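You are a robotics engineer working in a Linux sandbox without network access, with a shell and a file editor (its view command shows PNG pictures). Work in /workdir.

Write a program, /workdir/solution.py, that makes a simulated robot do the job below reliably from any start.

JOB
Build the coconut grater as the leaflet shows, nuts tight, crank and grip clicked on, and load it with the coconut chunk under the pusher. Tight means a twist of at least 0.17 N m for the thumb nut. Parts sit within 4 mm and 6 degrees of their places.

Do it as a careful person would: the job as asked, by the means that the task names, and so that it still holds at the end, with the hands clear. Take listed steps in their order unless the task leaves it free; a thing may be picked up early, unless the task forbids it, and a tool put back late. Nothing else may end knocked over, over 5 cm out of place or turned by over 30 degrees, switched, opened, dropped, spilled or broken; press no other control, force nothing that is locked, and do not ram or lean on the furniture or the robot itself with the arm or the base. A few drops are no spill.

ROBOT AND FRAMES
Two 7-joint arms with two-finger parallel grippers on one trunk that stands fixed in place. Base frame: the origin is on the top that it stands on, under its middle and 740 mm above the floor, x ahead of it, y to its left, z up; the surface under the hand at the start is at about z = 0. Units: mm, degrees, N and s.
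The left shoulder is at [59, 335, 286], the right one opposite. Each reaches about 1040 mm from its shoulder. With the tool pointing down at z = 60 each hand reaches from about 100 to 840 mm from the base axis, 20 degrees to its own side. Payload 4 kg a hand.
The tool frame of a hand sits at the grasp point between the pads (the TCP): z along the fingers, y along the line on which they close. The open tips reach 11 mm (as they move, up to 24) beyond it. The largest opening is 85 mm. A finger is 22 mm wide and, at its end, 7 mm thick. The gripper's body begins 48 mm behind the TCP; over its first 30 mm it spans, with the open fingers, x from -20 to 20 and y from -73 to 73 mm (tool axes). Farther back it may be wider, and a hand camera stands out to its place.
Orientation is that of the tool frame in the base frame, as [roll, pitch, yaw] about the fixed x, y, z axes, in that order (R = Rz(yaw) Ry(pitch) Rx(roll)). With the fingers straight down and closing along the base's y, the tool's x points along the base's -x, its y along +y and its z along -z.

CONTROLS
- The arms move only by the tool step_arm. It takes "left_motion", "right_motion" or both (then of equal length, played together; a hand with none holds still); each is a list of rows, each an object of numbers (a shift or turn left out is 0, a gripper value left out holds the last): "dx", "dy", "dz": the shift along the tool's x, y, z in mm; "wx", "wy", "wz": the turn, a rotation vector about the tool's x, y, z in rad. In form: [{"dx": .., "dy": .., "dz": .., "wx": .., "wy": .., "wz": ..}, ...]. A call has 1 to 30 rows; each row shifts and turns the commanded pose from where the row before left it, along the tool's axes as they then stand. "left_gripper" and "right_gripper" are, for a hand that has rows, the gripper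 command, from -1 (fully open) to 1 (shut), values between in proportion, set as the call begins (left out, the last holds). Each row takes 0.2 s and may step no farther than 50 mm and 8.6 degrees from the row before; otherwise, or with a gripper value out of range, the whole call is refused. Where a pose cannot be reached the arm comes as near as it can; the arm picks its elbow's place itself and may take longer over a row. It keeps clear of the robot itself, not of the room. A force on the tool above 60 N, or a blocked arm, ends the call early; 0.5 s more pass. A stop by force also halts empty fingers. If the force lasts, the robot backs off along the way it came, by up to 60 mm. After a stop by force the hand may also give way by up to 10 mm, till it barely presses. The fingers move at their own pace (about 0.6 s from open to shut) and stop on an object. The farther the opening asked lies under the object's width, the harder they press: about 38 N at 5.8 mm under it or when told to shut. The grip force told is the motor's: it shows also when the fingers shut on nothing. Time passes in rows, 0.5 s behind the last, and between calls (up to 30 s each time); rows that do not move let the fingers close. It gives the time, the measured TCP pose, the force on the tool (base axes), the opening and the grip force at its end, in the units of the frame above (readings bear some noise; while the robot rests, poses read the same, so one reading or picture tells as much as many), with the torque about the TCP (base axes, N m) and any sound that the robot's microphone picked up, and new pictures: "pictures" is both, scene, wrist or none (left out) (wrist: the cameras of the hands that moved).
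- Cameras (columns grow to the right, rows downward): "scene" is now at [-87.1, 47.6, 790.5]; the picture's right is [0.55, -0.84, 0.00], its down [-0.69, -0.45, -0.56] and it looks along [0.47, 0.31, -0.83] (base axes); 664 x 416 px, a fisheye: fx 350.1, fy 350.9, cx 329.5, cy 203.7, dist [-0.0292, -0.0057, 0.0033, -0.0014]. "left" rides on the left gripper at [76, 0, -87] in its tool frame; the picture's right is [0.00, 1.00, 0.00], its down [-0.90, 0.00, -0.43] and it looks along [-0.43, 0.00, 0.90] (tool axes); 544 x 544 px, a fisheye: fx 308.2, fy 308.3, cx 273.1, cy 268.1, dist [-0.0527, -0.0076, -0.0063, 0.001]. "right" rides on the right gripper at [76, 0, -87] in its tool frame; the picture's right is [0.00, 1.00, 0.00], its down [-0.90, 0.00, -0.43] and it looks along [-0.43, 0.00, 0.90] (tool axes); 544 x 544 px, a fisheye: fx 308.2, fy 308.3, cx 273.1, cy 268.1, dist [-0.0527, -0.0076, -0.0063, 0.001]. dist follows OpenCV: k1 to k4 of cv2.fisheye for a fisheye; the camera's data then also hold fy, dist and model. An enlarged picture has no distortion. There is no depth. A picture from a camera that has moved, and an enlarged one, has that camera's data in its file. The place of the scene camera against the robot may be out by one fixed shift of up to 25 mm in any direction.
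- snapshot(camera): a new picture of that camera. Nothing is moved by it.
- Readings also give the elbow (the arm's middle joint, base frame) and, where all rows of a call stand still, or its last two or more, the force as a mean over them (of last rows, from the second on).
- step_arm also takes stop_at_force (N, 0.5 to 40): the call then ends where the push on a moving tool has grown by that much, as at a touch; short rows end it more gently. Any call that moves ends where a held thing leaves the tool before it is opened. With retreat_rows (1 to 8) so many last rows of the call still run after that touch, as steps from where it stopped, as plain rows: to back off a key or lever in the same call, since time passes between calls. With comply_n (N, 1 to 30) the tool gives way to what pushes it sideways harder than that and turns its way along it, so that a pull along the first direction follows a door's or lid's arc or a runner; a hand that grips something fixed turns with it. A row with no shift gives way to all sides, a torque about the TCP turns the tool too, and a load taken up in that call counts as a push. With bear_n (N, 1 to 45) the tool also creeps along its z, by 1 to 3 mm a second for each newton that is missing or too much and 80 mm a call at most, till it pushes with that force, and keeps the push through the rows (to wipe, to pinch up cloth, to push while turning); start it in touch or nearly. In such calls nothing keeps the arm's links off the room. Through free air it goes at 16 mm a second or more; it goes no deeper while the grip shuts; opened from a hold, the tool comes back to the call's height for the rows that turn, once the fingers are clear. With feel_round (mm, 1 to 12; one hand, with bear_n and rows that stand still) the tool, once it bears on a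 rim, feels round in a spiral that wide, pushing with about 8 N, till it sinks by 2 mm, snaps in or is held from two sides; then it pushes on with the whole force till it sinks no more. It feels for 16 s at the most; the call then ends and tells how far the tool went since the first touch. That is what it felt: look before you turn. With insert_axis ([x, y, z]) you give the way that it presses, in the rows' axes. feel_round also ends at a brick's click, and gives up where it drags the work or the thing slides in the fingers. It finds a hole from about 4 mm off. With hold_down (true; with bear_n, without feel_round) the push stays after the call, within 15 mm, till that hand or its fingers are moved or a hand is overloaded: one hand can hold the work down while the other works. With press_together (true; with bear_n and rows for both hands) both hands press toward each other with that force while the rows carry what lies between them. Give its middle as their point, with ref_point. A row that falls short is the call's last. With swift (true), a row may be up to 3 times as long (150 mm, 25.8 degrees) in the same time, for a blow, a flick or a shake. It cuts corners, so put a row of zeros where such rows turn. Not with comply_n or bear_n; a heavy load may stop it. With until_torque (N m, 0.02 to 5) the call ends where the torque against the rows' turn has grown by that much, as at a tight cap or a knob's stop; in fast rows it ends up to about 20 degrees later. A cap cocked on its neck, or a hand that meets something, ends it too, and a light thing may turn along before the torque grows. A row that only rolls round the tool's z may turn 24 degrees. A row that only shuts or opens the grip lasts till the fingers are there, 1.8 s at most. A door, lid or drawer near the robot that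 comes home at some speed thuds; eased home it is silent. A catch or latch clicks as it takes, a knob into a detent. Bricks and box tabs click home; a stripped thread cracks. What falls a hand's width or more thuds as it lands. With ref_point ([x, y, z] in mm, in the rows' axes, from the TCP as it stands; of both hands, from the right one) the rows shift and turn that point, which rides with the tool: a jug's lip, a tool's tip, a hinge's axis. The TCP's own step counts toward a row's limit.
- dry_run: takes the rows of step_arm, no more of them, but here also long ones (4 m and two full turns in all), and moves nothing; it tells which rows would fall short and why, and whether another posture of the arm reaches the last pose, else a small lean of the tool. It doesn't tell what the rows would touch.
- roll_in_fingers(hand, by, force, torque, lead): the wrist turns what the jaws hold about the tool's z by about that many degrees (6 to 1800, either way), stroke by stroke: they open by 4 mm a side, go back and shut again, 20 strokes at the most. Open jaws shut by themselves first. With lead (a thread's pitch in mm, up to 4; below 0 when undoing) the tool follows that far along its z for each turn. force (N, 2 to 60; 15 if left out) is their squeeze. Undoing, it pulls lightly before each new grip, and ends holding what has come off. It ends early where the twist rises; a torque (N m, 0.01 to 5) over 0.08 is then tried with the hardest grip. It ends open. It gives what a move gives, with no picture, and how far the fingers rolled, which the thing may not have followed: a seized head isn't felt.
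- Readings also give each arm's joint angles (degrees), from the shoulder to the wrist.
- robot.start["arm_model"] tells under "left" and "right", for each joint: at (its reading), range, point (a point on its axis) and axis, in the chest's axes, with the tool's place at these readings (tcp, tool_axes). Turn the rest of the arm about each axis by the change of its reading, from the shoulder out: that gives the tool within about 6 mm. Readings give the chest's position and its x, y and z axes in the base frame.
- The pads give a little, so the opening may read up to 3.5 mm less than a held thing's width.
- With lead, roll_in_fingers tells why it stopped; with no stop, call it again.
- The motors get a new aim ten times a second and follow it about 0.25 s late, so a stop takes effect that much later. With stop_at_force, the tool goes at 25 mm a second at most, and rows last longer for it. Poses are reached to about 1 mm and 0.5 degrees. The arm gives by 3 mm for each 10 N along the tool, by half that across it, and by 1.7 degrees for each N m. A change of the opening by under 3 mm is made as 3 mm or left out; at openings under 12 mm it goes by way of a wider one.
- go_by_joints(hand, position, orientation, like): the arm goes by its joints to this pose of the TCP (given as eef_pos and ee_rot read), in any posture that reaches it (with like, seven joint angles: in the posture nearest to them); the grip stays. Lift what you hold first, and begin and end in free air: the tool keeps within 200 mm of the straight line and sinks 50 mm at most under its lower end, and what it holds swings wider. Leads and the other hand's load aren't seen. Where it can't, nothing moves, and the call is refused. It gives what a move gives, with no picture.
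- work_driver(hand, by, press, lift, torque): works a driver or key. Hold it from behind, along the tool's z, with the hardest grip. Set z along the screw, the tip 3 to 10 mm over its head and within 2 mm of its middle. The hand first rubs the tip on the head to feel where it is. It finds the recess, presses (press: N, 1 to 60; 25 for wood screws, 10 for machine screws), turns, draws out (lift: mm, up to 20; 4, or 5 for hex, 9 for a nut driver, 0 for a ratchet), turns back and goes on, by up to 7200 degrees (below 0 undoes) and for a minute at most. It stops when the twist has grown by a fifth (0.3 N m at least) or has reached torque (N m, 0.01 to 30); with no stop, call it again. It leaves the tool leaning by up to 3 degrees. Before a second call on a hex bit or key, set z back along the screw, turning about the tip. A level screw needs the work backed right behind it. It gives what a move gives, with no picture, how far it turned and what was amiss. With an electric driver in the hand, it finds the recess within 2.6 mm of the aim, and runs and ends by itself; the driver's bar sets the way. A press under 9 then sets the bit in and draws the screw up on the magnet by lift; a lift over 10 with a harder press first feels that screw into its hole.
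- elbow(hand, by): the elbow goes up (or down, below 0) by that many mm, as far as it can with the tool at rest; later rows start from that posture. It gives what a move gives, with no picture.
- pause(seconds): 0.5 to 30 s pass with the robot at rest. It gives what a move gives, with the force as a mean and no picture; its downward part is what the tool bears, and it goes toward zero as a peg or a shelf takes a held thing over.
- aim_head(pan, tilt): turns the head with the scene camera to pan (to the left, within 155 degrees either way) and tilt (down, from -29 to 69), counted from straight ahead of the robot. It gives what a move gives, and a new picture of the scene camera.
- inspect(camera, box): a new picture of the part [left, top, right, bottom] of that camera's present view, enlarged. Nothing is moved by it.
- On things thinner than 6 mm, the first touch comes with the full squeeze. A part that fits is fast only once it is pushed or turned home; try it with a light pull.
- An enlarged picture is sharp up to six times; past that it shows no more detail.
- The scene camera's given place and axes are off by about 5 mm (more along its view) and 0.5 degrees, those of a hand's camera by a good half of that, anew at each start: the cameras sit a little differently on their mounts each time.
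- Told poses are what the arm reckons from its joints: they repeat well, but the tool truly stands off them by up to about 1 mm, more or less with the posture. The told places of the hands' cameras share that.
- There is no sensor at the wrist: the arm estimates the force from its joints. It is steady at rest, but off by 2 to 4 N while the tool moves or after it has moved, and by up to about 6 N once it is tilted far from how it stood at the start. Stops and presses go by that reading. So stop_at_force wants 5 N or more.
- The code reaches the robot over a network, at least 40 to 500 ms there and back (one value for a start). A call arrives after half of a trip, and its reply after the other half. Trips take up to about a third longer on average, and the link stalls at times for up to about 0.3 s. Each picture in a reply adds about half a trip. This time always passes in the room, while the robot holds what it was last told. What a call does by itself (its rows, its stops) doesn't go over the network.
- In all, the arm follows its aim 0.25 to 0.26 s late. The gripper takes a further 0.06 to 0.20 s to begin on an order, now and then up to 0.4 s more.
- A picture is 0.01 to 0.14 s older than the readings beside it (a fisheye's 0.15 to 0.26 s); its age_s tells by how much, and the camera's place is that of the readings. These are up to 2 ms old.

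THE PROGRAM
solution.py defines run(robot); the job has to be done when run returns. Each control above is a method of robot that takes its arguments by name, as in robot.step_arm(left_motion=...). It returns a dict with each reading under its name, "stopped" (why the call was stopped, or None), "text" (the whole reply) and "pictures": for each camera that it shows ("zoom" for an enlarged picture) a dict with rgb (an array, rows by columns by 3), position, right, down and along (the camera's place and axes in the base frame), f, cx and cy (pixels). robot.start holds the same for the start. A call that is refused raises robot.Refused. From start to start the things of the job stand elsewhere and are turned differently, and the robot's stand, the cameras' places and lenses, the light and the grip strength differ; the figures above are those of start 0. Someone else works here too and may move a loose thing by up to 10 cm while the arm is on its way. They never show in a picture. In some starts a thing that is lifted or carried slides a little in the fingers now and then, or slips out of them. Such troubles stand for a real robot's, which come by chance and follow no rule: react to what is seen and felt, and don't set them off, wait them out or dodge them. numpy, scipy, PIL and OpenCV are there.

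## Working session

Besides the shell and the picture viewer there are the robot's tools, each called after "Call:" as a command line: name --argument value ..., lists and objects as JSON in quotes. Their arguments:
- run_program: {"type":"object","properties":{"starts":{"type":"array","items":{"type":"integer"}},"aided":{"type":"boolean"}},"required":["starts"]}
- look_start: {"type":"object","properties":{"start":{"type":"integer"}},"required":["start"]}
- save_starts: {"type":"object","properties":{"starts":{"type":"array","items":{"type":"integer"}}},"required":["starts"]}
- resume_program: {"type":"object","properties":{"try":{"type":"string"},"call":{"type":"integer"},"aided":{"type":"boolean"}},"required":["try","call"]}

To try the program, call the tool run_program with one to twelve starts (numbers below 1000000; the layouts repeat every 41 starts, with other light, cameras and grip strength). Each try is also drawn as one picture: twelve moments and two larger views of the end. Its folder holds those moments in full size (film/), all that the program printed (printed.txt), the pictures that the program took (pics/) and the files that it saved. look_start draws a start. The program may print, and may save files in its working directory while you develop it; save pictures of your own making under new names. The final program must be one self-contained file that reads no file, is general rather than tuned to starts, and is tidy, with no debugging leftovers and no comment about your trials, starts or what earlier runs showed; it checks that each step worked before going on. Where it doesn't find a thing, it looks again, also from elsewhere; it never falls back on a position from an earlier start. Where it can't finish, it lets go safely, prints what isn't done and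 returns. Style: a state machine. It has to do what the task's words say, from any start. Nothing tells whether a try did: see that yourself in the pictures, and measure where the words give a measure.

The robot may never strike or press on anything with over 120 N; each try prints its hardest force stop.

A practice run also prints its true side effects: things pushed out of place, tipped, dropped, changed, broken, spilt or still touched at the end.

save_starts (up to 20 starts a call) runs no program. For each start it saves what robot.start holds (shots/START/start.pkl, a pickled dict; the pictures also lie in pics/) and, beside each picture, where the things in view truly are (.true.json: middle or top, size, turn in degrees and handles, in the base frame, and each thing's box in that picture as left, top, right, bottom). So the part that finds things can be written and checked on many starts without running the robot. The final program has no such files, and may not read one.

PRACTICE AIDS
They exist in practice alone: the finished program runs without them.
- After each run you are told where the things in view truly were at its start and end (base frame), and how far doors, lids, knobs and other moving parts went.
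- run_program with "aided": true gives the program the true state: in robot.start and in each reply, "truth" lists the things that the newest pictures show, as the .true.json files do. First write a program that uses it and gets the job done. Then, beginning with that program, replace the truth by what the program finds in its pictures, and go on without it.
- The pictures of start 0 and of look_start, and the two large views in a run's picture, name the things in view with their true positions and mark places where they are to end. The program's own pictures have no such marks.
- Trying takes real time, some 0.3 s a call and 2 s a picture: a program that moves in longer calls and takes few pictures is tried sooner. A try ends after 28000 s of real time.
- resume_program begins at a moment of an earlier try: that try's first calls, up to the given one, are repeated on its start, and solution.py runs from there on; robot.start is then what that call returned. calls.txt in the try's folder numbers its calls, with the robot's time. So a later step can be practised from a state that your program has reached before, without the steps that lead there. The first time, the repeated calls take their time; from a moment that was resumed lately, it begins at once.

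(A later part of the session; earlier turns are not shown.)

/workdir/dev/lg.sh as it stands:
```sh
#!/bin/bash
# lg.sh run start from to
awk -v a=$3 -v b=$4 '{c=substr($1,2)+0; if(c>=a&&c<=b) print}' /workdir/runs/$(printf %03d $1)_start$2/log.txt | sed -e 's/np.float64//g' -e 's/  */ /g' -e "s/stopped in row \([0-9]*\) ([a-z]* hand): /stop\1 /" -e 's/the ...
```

```bash
cd /workdir && dev/lg.sh 48 2 556 600 200 | head -40; dev/lg.sh 48 1 536 556 170 | head -40
```

```text
[556 1181s] GRASP crank grip left 12.7 [-0.31, -0.35, -0.88]
[558 1182s] locate grip 0.90 d[0.1 0.1 0. ] r[-0. 0. -0.2] err[ 0.2 -0.5 0.3] y-132.0 t88 #154
[560 1184s] locate grip 0.89 d[0.1 0.1 0.1] r[-0. -0. 0.1] err[ 0.3 -0.4 0.4] y-132.0 t88 #155
[561 1187s] step left 9 {'t_force': 10} [462.9, 174.7, 27.8] F [-0.2, 2.2, 1.2] w 35.1 0.0 
[562 1189s] step left 3 {'gripper': 1.0} [463.3, 175.6, 28.0] F [0.7, 2.1, 1.4] w 21.3 35.3 
[562 1189s] LIFT crank grip 
[564 1193s] CARRY crank grip 
[565 1193s] locate grip 0.87 d[-1.1 0.3 0.2] r[-0.2 0.1 -0.1] err[-0.4 -0.1 0.1] y-129.0 t88 #156
[570 1205s] REFUSED go_by_joints it found no way there; nothing moved left [98.8 65.4 54.3 81.4 -6.1 78.1 -6.3] [118. 66. 77. 93. 1. 70. 5.] [350. 18. 242.]
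[570 1205s] REFUSED go_by_joints it found no way there; nothing moved left [98.8 65.4 54.3 81.4 -6.1 78.1 -6.3] [116. 69. 73. 83. -0. 79. 2.] [325. -26. 217.]
[570 1205s] REFUSED go_by_joints it found no way there; nothing moved left [98.8 65.4 54.3 81.4 -6.1 78.1 -6.3] [109. 66. 66. 87. -2. 74. -0.] [351. 11. 168.]
[570 1205s] !! carry: there is no way to carry the crank grip
[570 1205s] RECOVER crank grip 
[570 1205s] CARRY crank grip 
[571 1205s] locate grip 0.86 d[ 0.2 0.2 -0.7] r[-0.8 -0.4 -0.9] err[ 0.3 0.4 -0.7] y-156.0 t84 #157
[571 1205s] REFUSED go_by_joints it found no way there; nothing moved left [98.8 65.4 54.3 81.4 -6.1 78.1 -6.3] [118. 67. 77. 92. 2. 71. 5.] [350. 18. 242.]
[571 1205s] REFUSED go_by_joints it found no way there; nothing moved left [98.8 65.4 54.3 81.4 -6.1 78.1 -6.3] [111. 66. 69. 89. -1. 74. 1.] [353. 14. 192.]
[571 1205s] REFUSED go_by_joints it found no way there; nothing moved left [98.8 65.4 54.3 81.4 -6.1 78.1 -6.3] [108. 66. 66. 87. -2. 75. -1.] [352. 12. 168.]
[577 1221s] REFUSED go_by_joints it found no way there; nothing moved left [ 97.4 73.5 53.6 74.4 -3.5 85. -15.7] [116. 73. 80. 99. 9. 62. -6.] [399. 62. 272.]
[577 1221s] REFUSED go_by_joints it found no way there; nothing moved left [ 97.4 73.5 53.6 74.4 -3.5 85. -15.7] [107. 70. 66. 74. 4. 90. -7.] [338. -18. 219.]
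[577 1221s] REFUSED go_by_joints it found no way there; nothing moved left [ 97.4 73.5 53.6 74.4 -3.5 85. -15.7] [106. 71. 66. 84. 3. 78. -10.] [375. 26. 181.]
[583 1235s] REFUSED go_by_joints it found no way there; nothing moved left [ 97.1 73.6 53.2 74.1 -3.2 85.3 -16.3] [116. 73. 80. 99. 9. 62. -6.] [400. 62. 271.]
[583 1235s] REFUSED go_by_joints it found no way there; nothing moved left [ 97.1 73.6 53.2 74.1 -3.2 85.3 -16.3] [108. 70. 69. 87. 5. 76. -9.] [381. 34. 213.]
[583 1235s] REFUSED go_by_joints it found no way there; nothing moved left [ 97.1 73.6 53.2 74.1 -3.2 85.3 -16.3] [106. 71. 65. 84. 3. 78. -11.] [376. 26. 180.]
[583 1235s] !! carry: there is no way to carry the crank grip
[583 1235s] RECOVER crank grip 
[583 1235s] CARRY crank grip 
[584 1235s] locate grip 0.86 d[ 0.4 0.1 -0.4] r[-0.2 -0. -0.2] err[ 0.2 0.5 -0.2] y-149.0 t86 #158
[584 1235s] REFUSED go_by_joints it found no way there; nothing moved left [ 97.1 73.6 53.2 74.1 -3.2 85.3 -16.3] [129. 61. 93. 95. 12. 75. 14.] [320. 56. 390.]
[584 1235s] REFUSED go_by_joints it found no way there; nothing moved left [ 97.1 73.6 53.2 74.1 -3.2 85.3 -16.3] [113. 68. 73. 85. 4. 80. -1.] [349. 10. 247.]
[584 1235s] REFUSED go_by_joints it found no way there; nothing moved left [ 97.1 73.6 53.2 74.1 -3.2 85.3 -16.3] [108. 70. 67. 81. 2. 82. -6.] [353. 6. 194.]
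[590 1252s] REFUSED go_by_joints it found no way there; nothing moved left [ 97.3 73.7 53.7 74.1 -3.4 85.3 -15.8] [116. 73. 80. 99. 9. 63. -6.] [399. 62. 272.]
[590 1252s] REFUSED go_by_joints it found no way there; nothing moved left [ 97.3 73.7 53.7 74.1 -3.4 85.3 -15.8] [108. 70. 70. 87. 5. 76. -8.] [381. 34. 214.]
[590 1252s] REFUSED go_by_joints it found no way there; nothing moved left [ 97.3 73.7 53.7 74.1 -3.4 85.3 -15.8] [106. 71. 66. 84. 3. 78. -10.] [376. 26. 182.]
[596 1266s] REFUSED go_by_joints it found no way there; nothing moved left [ 97.4 73.8 54.1 74.1 -3.8 85.3 -15.5] [116. 73. 81. 99. 9. 63. -6.] [399. 62. 272.]
[596 1266s] REFUSED go_by_joints it found no way there; nothing moved left [ 97.4 73.8 54.1 74.1 -3.8 85.3 -15.5] [107. 70. 66. 74. 4. 90. -7.] [338. -18. 219.]
[596 1266s] REFUSED go_by_joints it found no way there; nothing moved left [ 97.4 73.8 54.1 74.1 -3.8 85.3 -15.5] [106. 71. 66. 84. 3. 78. -10.] [376. 26. 182.]
[596 1266s] !! carry: there is no way to carry the crank grip
[596 1266s] RECOVER crank grip 
[596 1266s] CARRY crank grip 
[536 1133s] locate grip 0.92 d[-1. 0.7 -0.2] r[ 0. -0. -0.2] err[-0.4 0.5 0.1] y84.0 t88 #149
[538 1136s] locate grip 0.89 d[ 0.2 -0.2 0.1] r[-0. -0. -0.] err[-0.2 0.3 0.2] y84.0 t88 #150
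[539 1138s] step left 9 {'t_force': 10} [455.6, 218.4, 27.8] F [-1.0, 0.9, -3.2] w 34.6 0.0 
[540 1140s] step left 3 {'gripper': 1.0} [455.6, 218.1, 27.9] F [-0.9, 0.8, -2.8] w 19.9 38.5 
[540 1140s] LIFT crank grip 
[542 1145s] CARRY crank grip 
[543 1145s] locate grip 0.80 d[-0.9 -0.2 0.3] r[ 0.3 0. -0.1] err[0.3 0.1 0. ] y73.0 t88 #151
[544 1150s] !! carry: there is no way to carry the crank grip
[544 1150s] RECOVER crank grip 
[544 1150s] CARRY crank grip 
[545 1150s] locate grip 0.87 d[0.7 0.7 0.1] r[ 0.3 -0. -0.1] err[ 0.2 -0.2 -0.5] y180.0 t41 #152
[545 1150s] !! carry: there is no way to carry the crank grip
[545 1150s] RECOVER crank grip 
[545 1150s] CARRY crank grip 
[546 1150s] locate grip 0.87 d[-0.1 0.1 0. ] r[ 0.1 0.2 -0. ] err[ 0.1 -0.2 -0.6] y180.0 t41 #153
[546 1150s] !! carry: there is no way to carry the crank grip
[546 1150s] RECOVER crank grip 
[546 1150s] CARRY crank grip 
[547 1150s] locate grip 0.88 d[-0. 0.1 0. ] r[ 0.2 -0. -0.1] err[ 0.1 -0.1 -0.5] y180.0 t41 #154
[547 1150s] !! carry: there is no way to carry the crank grip
[547 1150s] RECOVER crank grip 
[547 1150s] CARRY crank grip 
[548 1150s] locate grip 0.87 d[ 0. 0.2 -0. ] r[ 0.2 0. -0.1] err[ 0.1 -0.1 -0.5] y180.0 t41 #155
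[548 1150s] !! carry: there is no way to carry the crank grip
[548 1150s] RECOVER crank grip 
[548 1150s] CARRY crank grip 
[549 1150s] locate grip 0.87 d[ 0. 0.1 -0. ] r[ 0.1 -0. -0.1] err[ 0.1 -0. -0.5] y180.0 t41 #156
[549 1150s] !! carry: there is no way to carry the crank grip
[549 1150s] RECOVER crank grip 
[549 1150s] CARRY crank grip 
[550 1150s] locate grip 0.87 d[-0. 0. -0.] r[0.1 0.1 0. ] err[ 0.1 -0. -0.6] y180.0 t41 #157
[550 1150s] !! carry: there is no way to carry the crank grip
[550 1150s] RECOVER crank grip 
[550 1150s] CARRY crank grip 
[551 1150s] locate grip 0.87 d[-0. 0. -0.] r[0. 0. 0.] err[ 0.1 -0. -0.6] y180.0 t41 #158
[553 1164s] go left dq 29 off 4.1 [ 45. 5. -4. 112. 19. 49. 59.] [378.9, 79.1, 272.1] []
[555 1168s] STEADY crank grip 
```

```bash
cd /workdir && grep -c REFUSED runs/048_start*/log.txt | tr '\n' ' '; for s in 1 4 6 7 8 9 12 16 17 18 19; do grep REFUSED runs/048_start$s/log.txt | sed 's/REFUSED go_by_joints//' | cut -c1-170 | awk -v s=$s '{print s,$0}' | head -14; done; sed -n 60,152p src/e_room.py
```

```text
runs/048_start1/log.txt:0 runs/048_start12/log.txt:0 runs/048_start16/log.txt:0 runs/048_start17/log.txt:0 runs/048_start18/log.txt:0 runs/048_start19/log.txt:17 runs/048_start2/log.txt:58 runs/048_start4/log.txt:0 runs/048_start6/log.txt:0 runs/048_start7/log.txt:0 runs/048_start8/log.txt:0 runs/048_start9/log.txt:0 19 [508 1244s]  it found no way there; nothing moved right [73.4 26.2 35.3 84.5 -0.9 69.7  0.9] [112.  48.  57.  93.  -4.  59.   4.] [306.  80. 172.]
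19 [511 1249s]  it found no way there; nothing moved right [91.7 29.1 42.7 86.2  3.7 72.4  0.6] [112.  47.  56.  93.  -3.  59.   3.] [305.  79. 169.]
19 [520 1263s]  it found no way there; nothing moved right [122.8  35.7  63.   79.2   8.7  81.6   7.1] [132.  47.  67.  86.   4.  70.   6.] [222. 115. 277.]
19 [526 1280s]  it found no way there; nothing moved right [73.9 26.2 35.9 84.8 -0.9 69.4  1. ] [112.  48.  57.  93.  -4.  59.   4.] [306.  80. 172.]
19 [529 1285s]  it found no way there; nothing moved right [91.9 28.8 42.8 86.5  3.7 72.2  0.6] [112.  47.  56.  93.  -3.  58.   3.] [306.  79. 170.]
19 [538 1299s]  it found no way there; nothing moved right [122.8  35.4  62.9  79.4   8.9  81.6   6.9] [132.  46.  67.  87.   4.  70.   6.] [222. 114. 277.]
19 [539 1299s]  it found no way there; nothing moved right [122.8  35.4  62.9  79.4   8.9  81.6   6.9] [137.  52.  46.  99.  32.  55. -29.] [168. 144. 187.]
19 [539 1299s]  it found no way there; nothing moved right [122.8  35.4  62.9  79.4   8.9  81.6   6.9] [132.  57.  54.  86.  24.  74. -21.] [207. 121. 253.]
19 [539 1299s]  it found no way there; nothing moved right [122.8  35.4  62.9  79.4   8.9  81.6   6.9] [129.  50.  57.  84.  19.  77. -12.] [225. 109. 285.]
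19 [539 1299s]  it found no way there; nothing moved right [122.8  35.4  62.9  79.4   8.9  81.6   6.9] [129.  41.  61.  84.  19.  79.  -3.] [247.  83. 342.]
19 [552 1331s]  it found no way there; nothing moved right [106.1  36.3  12.9  82.3  41.8 107.9 -42.6] [127.  73.  20.  89.  58.  86. -62.] [159. 143. 144.]
19 [553 1335s]  it found no way there; nothing moved right [111.1  31.6   9.4  90.4  37.6 110.5 -51.1] [117.  43.  35.  91.  14. 104. -23.] [144. -63. 268.]
19 [553 1335s]  it found no way there; nothing moved right [111.1  31.6   9.4  90.4  37.6 110.5 -51.1] [114.  37.  22.  91.  26. 107. -37.] [156. -48. 309.]
19 [553 1335s]  it found no way there; nothing moved right [111.1  31.6   9.4  90.4  37.6 110.5 -51.1] [113.  35.  18.  91.  30. 108. -42.] [159. -41. 324.]
            tools, points, axes = self.forward(joints)
            twist = Rotation.from_matrix(targets[:, :3, :3] @ tools[:, :3, :3].transpose(0, 2, 1)).as_rotvec()
            miss = np.concatenate([(targets[:, :3, 3] - tools[:, :3, 3]) / 300, twist], 1)
            if np.abs(miss).max() < 0.002:
                break
            columns = np.concatenate([np.cross(axes, tools[:, None, :3, 3] - points) / 300, axes], 2)
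            step = columns @ np.linalg.solve(columns.transpose(0, 2, 1) @ columns + 2e-3 * np.eye(6), miss[..., None])
            joints = joints + np.clip(step[..., 0], -0.4, 0.4)
        return joints, np.abs(miss).max(1) < 0.01, self.link_spheres(points)

    def link_spheres(self, points):
        return np.stack([points[:, a] + t * (points[:, b] - points[:, a]) for a, b, t, _ in self.LINKS], 1)

    def margin(self, joints):
        """Degrees left before the nearest joint limit."""
        return np.degrees(np.minimum(joints - self.limits[:, 0], self.limits[:, 1] - joints).min(-1))

    def strain(self, joints):
        """A price for postures near limits or with the wrist straight, and for a swivelled arm."""
        room = np.degrees(np.minimum(joints - self.limits[:, 0], self.limits[:, 1] - joints))
        angles = np.degrees(np.abs(joints))
        return ((np.maximum((30, 20, 30, 15, 30, 18, 30) - room, 0) / 8) ** 2).sum(-1) \
            + (np.maximum(25 - angles[..., 5], 0) / 10) ** 2 \
            + (np.maximum(-np.degrees(joints[..., 1]) * self.signs[1] - 20, 0) / 8) ** 2 \
            + (angles[..., 2] / 70) ** 2 + (angles[..., 4] / 100) ** 2 + (angles[..., 0] / 120) ** 2


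class Solids:
    """Boxes, rods and balls, for the distance of spheres from them."""

    def __init__(self, entries=(), balls=()):
        self.entries, self.balls = list(entries), list(balls)

    def add(self, T, solids):
        self.entries += [(T @ shift(*middle), half, radius) for middle, half, radius in solids]
        return self

    def __add__(self, other):
        return Solids(self.entries + other.entries, self.balls + other.balls)

    def hulls(self):
        """The corners of a convex body round each solid."""
        signs = np.array([(a, b, c) for a in (-1, 1) for b in (-1, 1) for c in (-1, 1)])
        prism = np.array([level(angle) + c * Z for angle in range(0, 360, 30) for c in (-1, 1)])
        return [apply(T, half * (prism if radius else signs)) for T, half, radius in self.entries] \
            + [ball[:3] + ball[3] * prism for ball in self.balls]

    def clearance(self, centres, radii, far=60.0):
        """For each batch of spheres (batches, spheres, 3), the least distance to any solid."""
        least = np.full(len(centres), float(far))
        if not len(centres):
            return least
        centres = centres.astype(np.float32)
        low, high = centres.min(1) - radii.max() - far, centres.max(1) + radii.max() + far
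        for T, half, radius in self.entries:
            extent = np.abs(T[:3, :3]) @ half
            near = np.flatnonzero(((high > T[:3, 3] - extent) & (low < T[:3, 3] + extent)).all(1))
            if not len(near):
                continue
            local = np.abs((centres[near] - T[:3, 3].astype(np.float32)) @ T[:3, :3].astype(np.float32))
            if radius:
                across = np.hypot(local[..., 0], local[..., 1]) - radius
            else:
                a, b = local[..., 0] - half[0], local[..., 1] - half[1]
                across = np.hypot(np.maximum(a, 0), np.maximum(b, 0)) + np.minimum(np.maximum(a, b), 0)
            along = local[..., 2] - half[2]
            distance = np.hypot(np.maximum(across, 0), np.maximum(along, 0)) + np.minimum(np.maximum(across, along), 0)
            least[near] = np.minimum(least[near], (distance - radii).min(1))
        for ball in self.balls:
            near = np.flatnonzero(((high > ball[:3] - ball[3]) & (low < ball[:3] + ball[3])).all(1))
            distance = np.linalg.norm(centres[near] - ball[:3].astype(np.float32), axis=2) - ball[3]
            least[near] = np.minimum(least[near], (distance - radii).min(1))
        return least


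def cover(solids, T):
    """Spheres that roughly cover a part's solids, in the frame in which the part has pose T."""
    balls = []
    for middle, half, round_radius in solids:
        radius = max(half.min(), 6.0)
        spans = [np.linspace(-r, r, math.ceil(r / radius) + 1) if r > 0.5 else [0] for r in half - radius]
        points = np.stack(np.meshgrid(*spans), -1).reshape(-1, 3).astype(float)
        if round_radius > radius:
            points[:, :2] /= np.maximum(np.linalg.norm(points[:, :2], axis=1, keepdims=True) / (round_radius - radius), 1)
        balls += [(*p, 1.15 * radius) for p in apply(T, points + middle)]
    return np.array(balls)


def crowding(clearance, wanted):
    """A price that rises as the clearance falls short of the one wanted, without bound at a touch."""
    return np.where(clearance > 0, 3 * np.maximum(1 - clearance / wanted, 0) ** 2, np.inf)
```

```bash
cd /workdir; wc -l src/*.py; ls dev runs | head -120
```

```text
    95 src/a_geom.py
   154 src/b_shapes.py
   265 src/c_parts.py
   212 src/d_view.py
   152 src/e_room.py
   183 src/f_arm.py
   168 src/g_plan.py
   232 src/h2_survey.py
   212 src/h_scene.py
   341 src/i_choice.py
   168 src/j_body.py
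   566 src/k_job.py
  2748 total
dev:
base.py
build.py
common.py
crankviews.pkl
dims.pkl
dims.py
dims2.pkl
e1.py
e10.py
e11.py
e12.py
e13.py
e14.py
e15.py
e16.py
e17.py
e2.py
e20.py
e21.py
e22.py
e23.py
e24.py
e25.py
e26.py
e3.py
e4.py
e5.py
e6.py
e7.py
e8.py
e9.py
ed.py
fake.py
fit2.py
fitdims.py
fitfinger.py
hook.py
k_job_old.txt
kin.py
layouts.py
lg.sh
load.py
load2.py
models.py
ortho.py
sheet.py
states.py
t1.py
t10.py
t11.py
t12.py
t13.py
t14.py
t15.py
t16.py
t17.py
t18.py
t19.py
t2.py
t20.py
t21.py
t22.py
t23.py
t24.py
t25.py
t26.py
t27.py
t28.py
t3.py
t30.py
t31.py
t32.py
t33.py
t34.py
t35.py
t36.py
t37.py
t38.py
t39.py
t4.py
t40.py
t41.py
t42.py
t43.py
t44.py
t45.py
t46.py
t47.py
t48.py
t5.py
t6.py
t7.py
t8.py
t9.py
truth.py
util.py

runs:
002_start0
003_start0
004_start0
005_start0
006_start0
007_start0
008_start0
009_start0
010_start0
011_start0
012_start0
013_start0
014_start0
015_start0
016_start0
017_start0
018_start0
019_start0
020_start0
021_start0
022_start0
```

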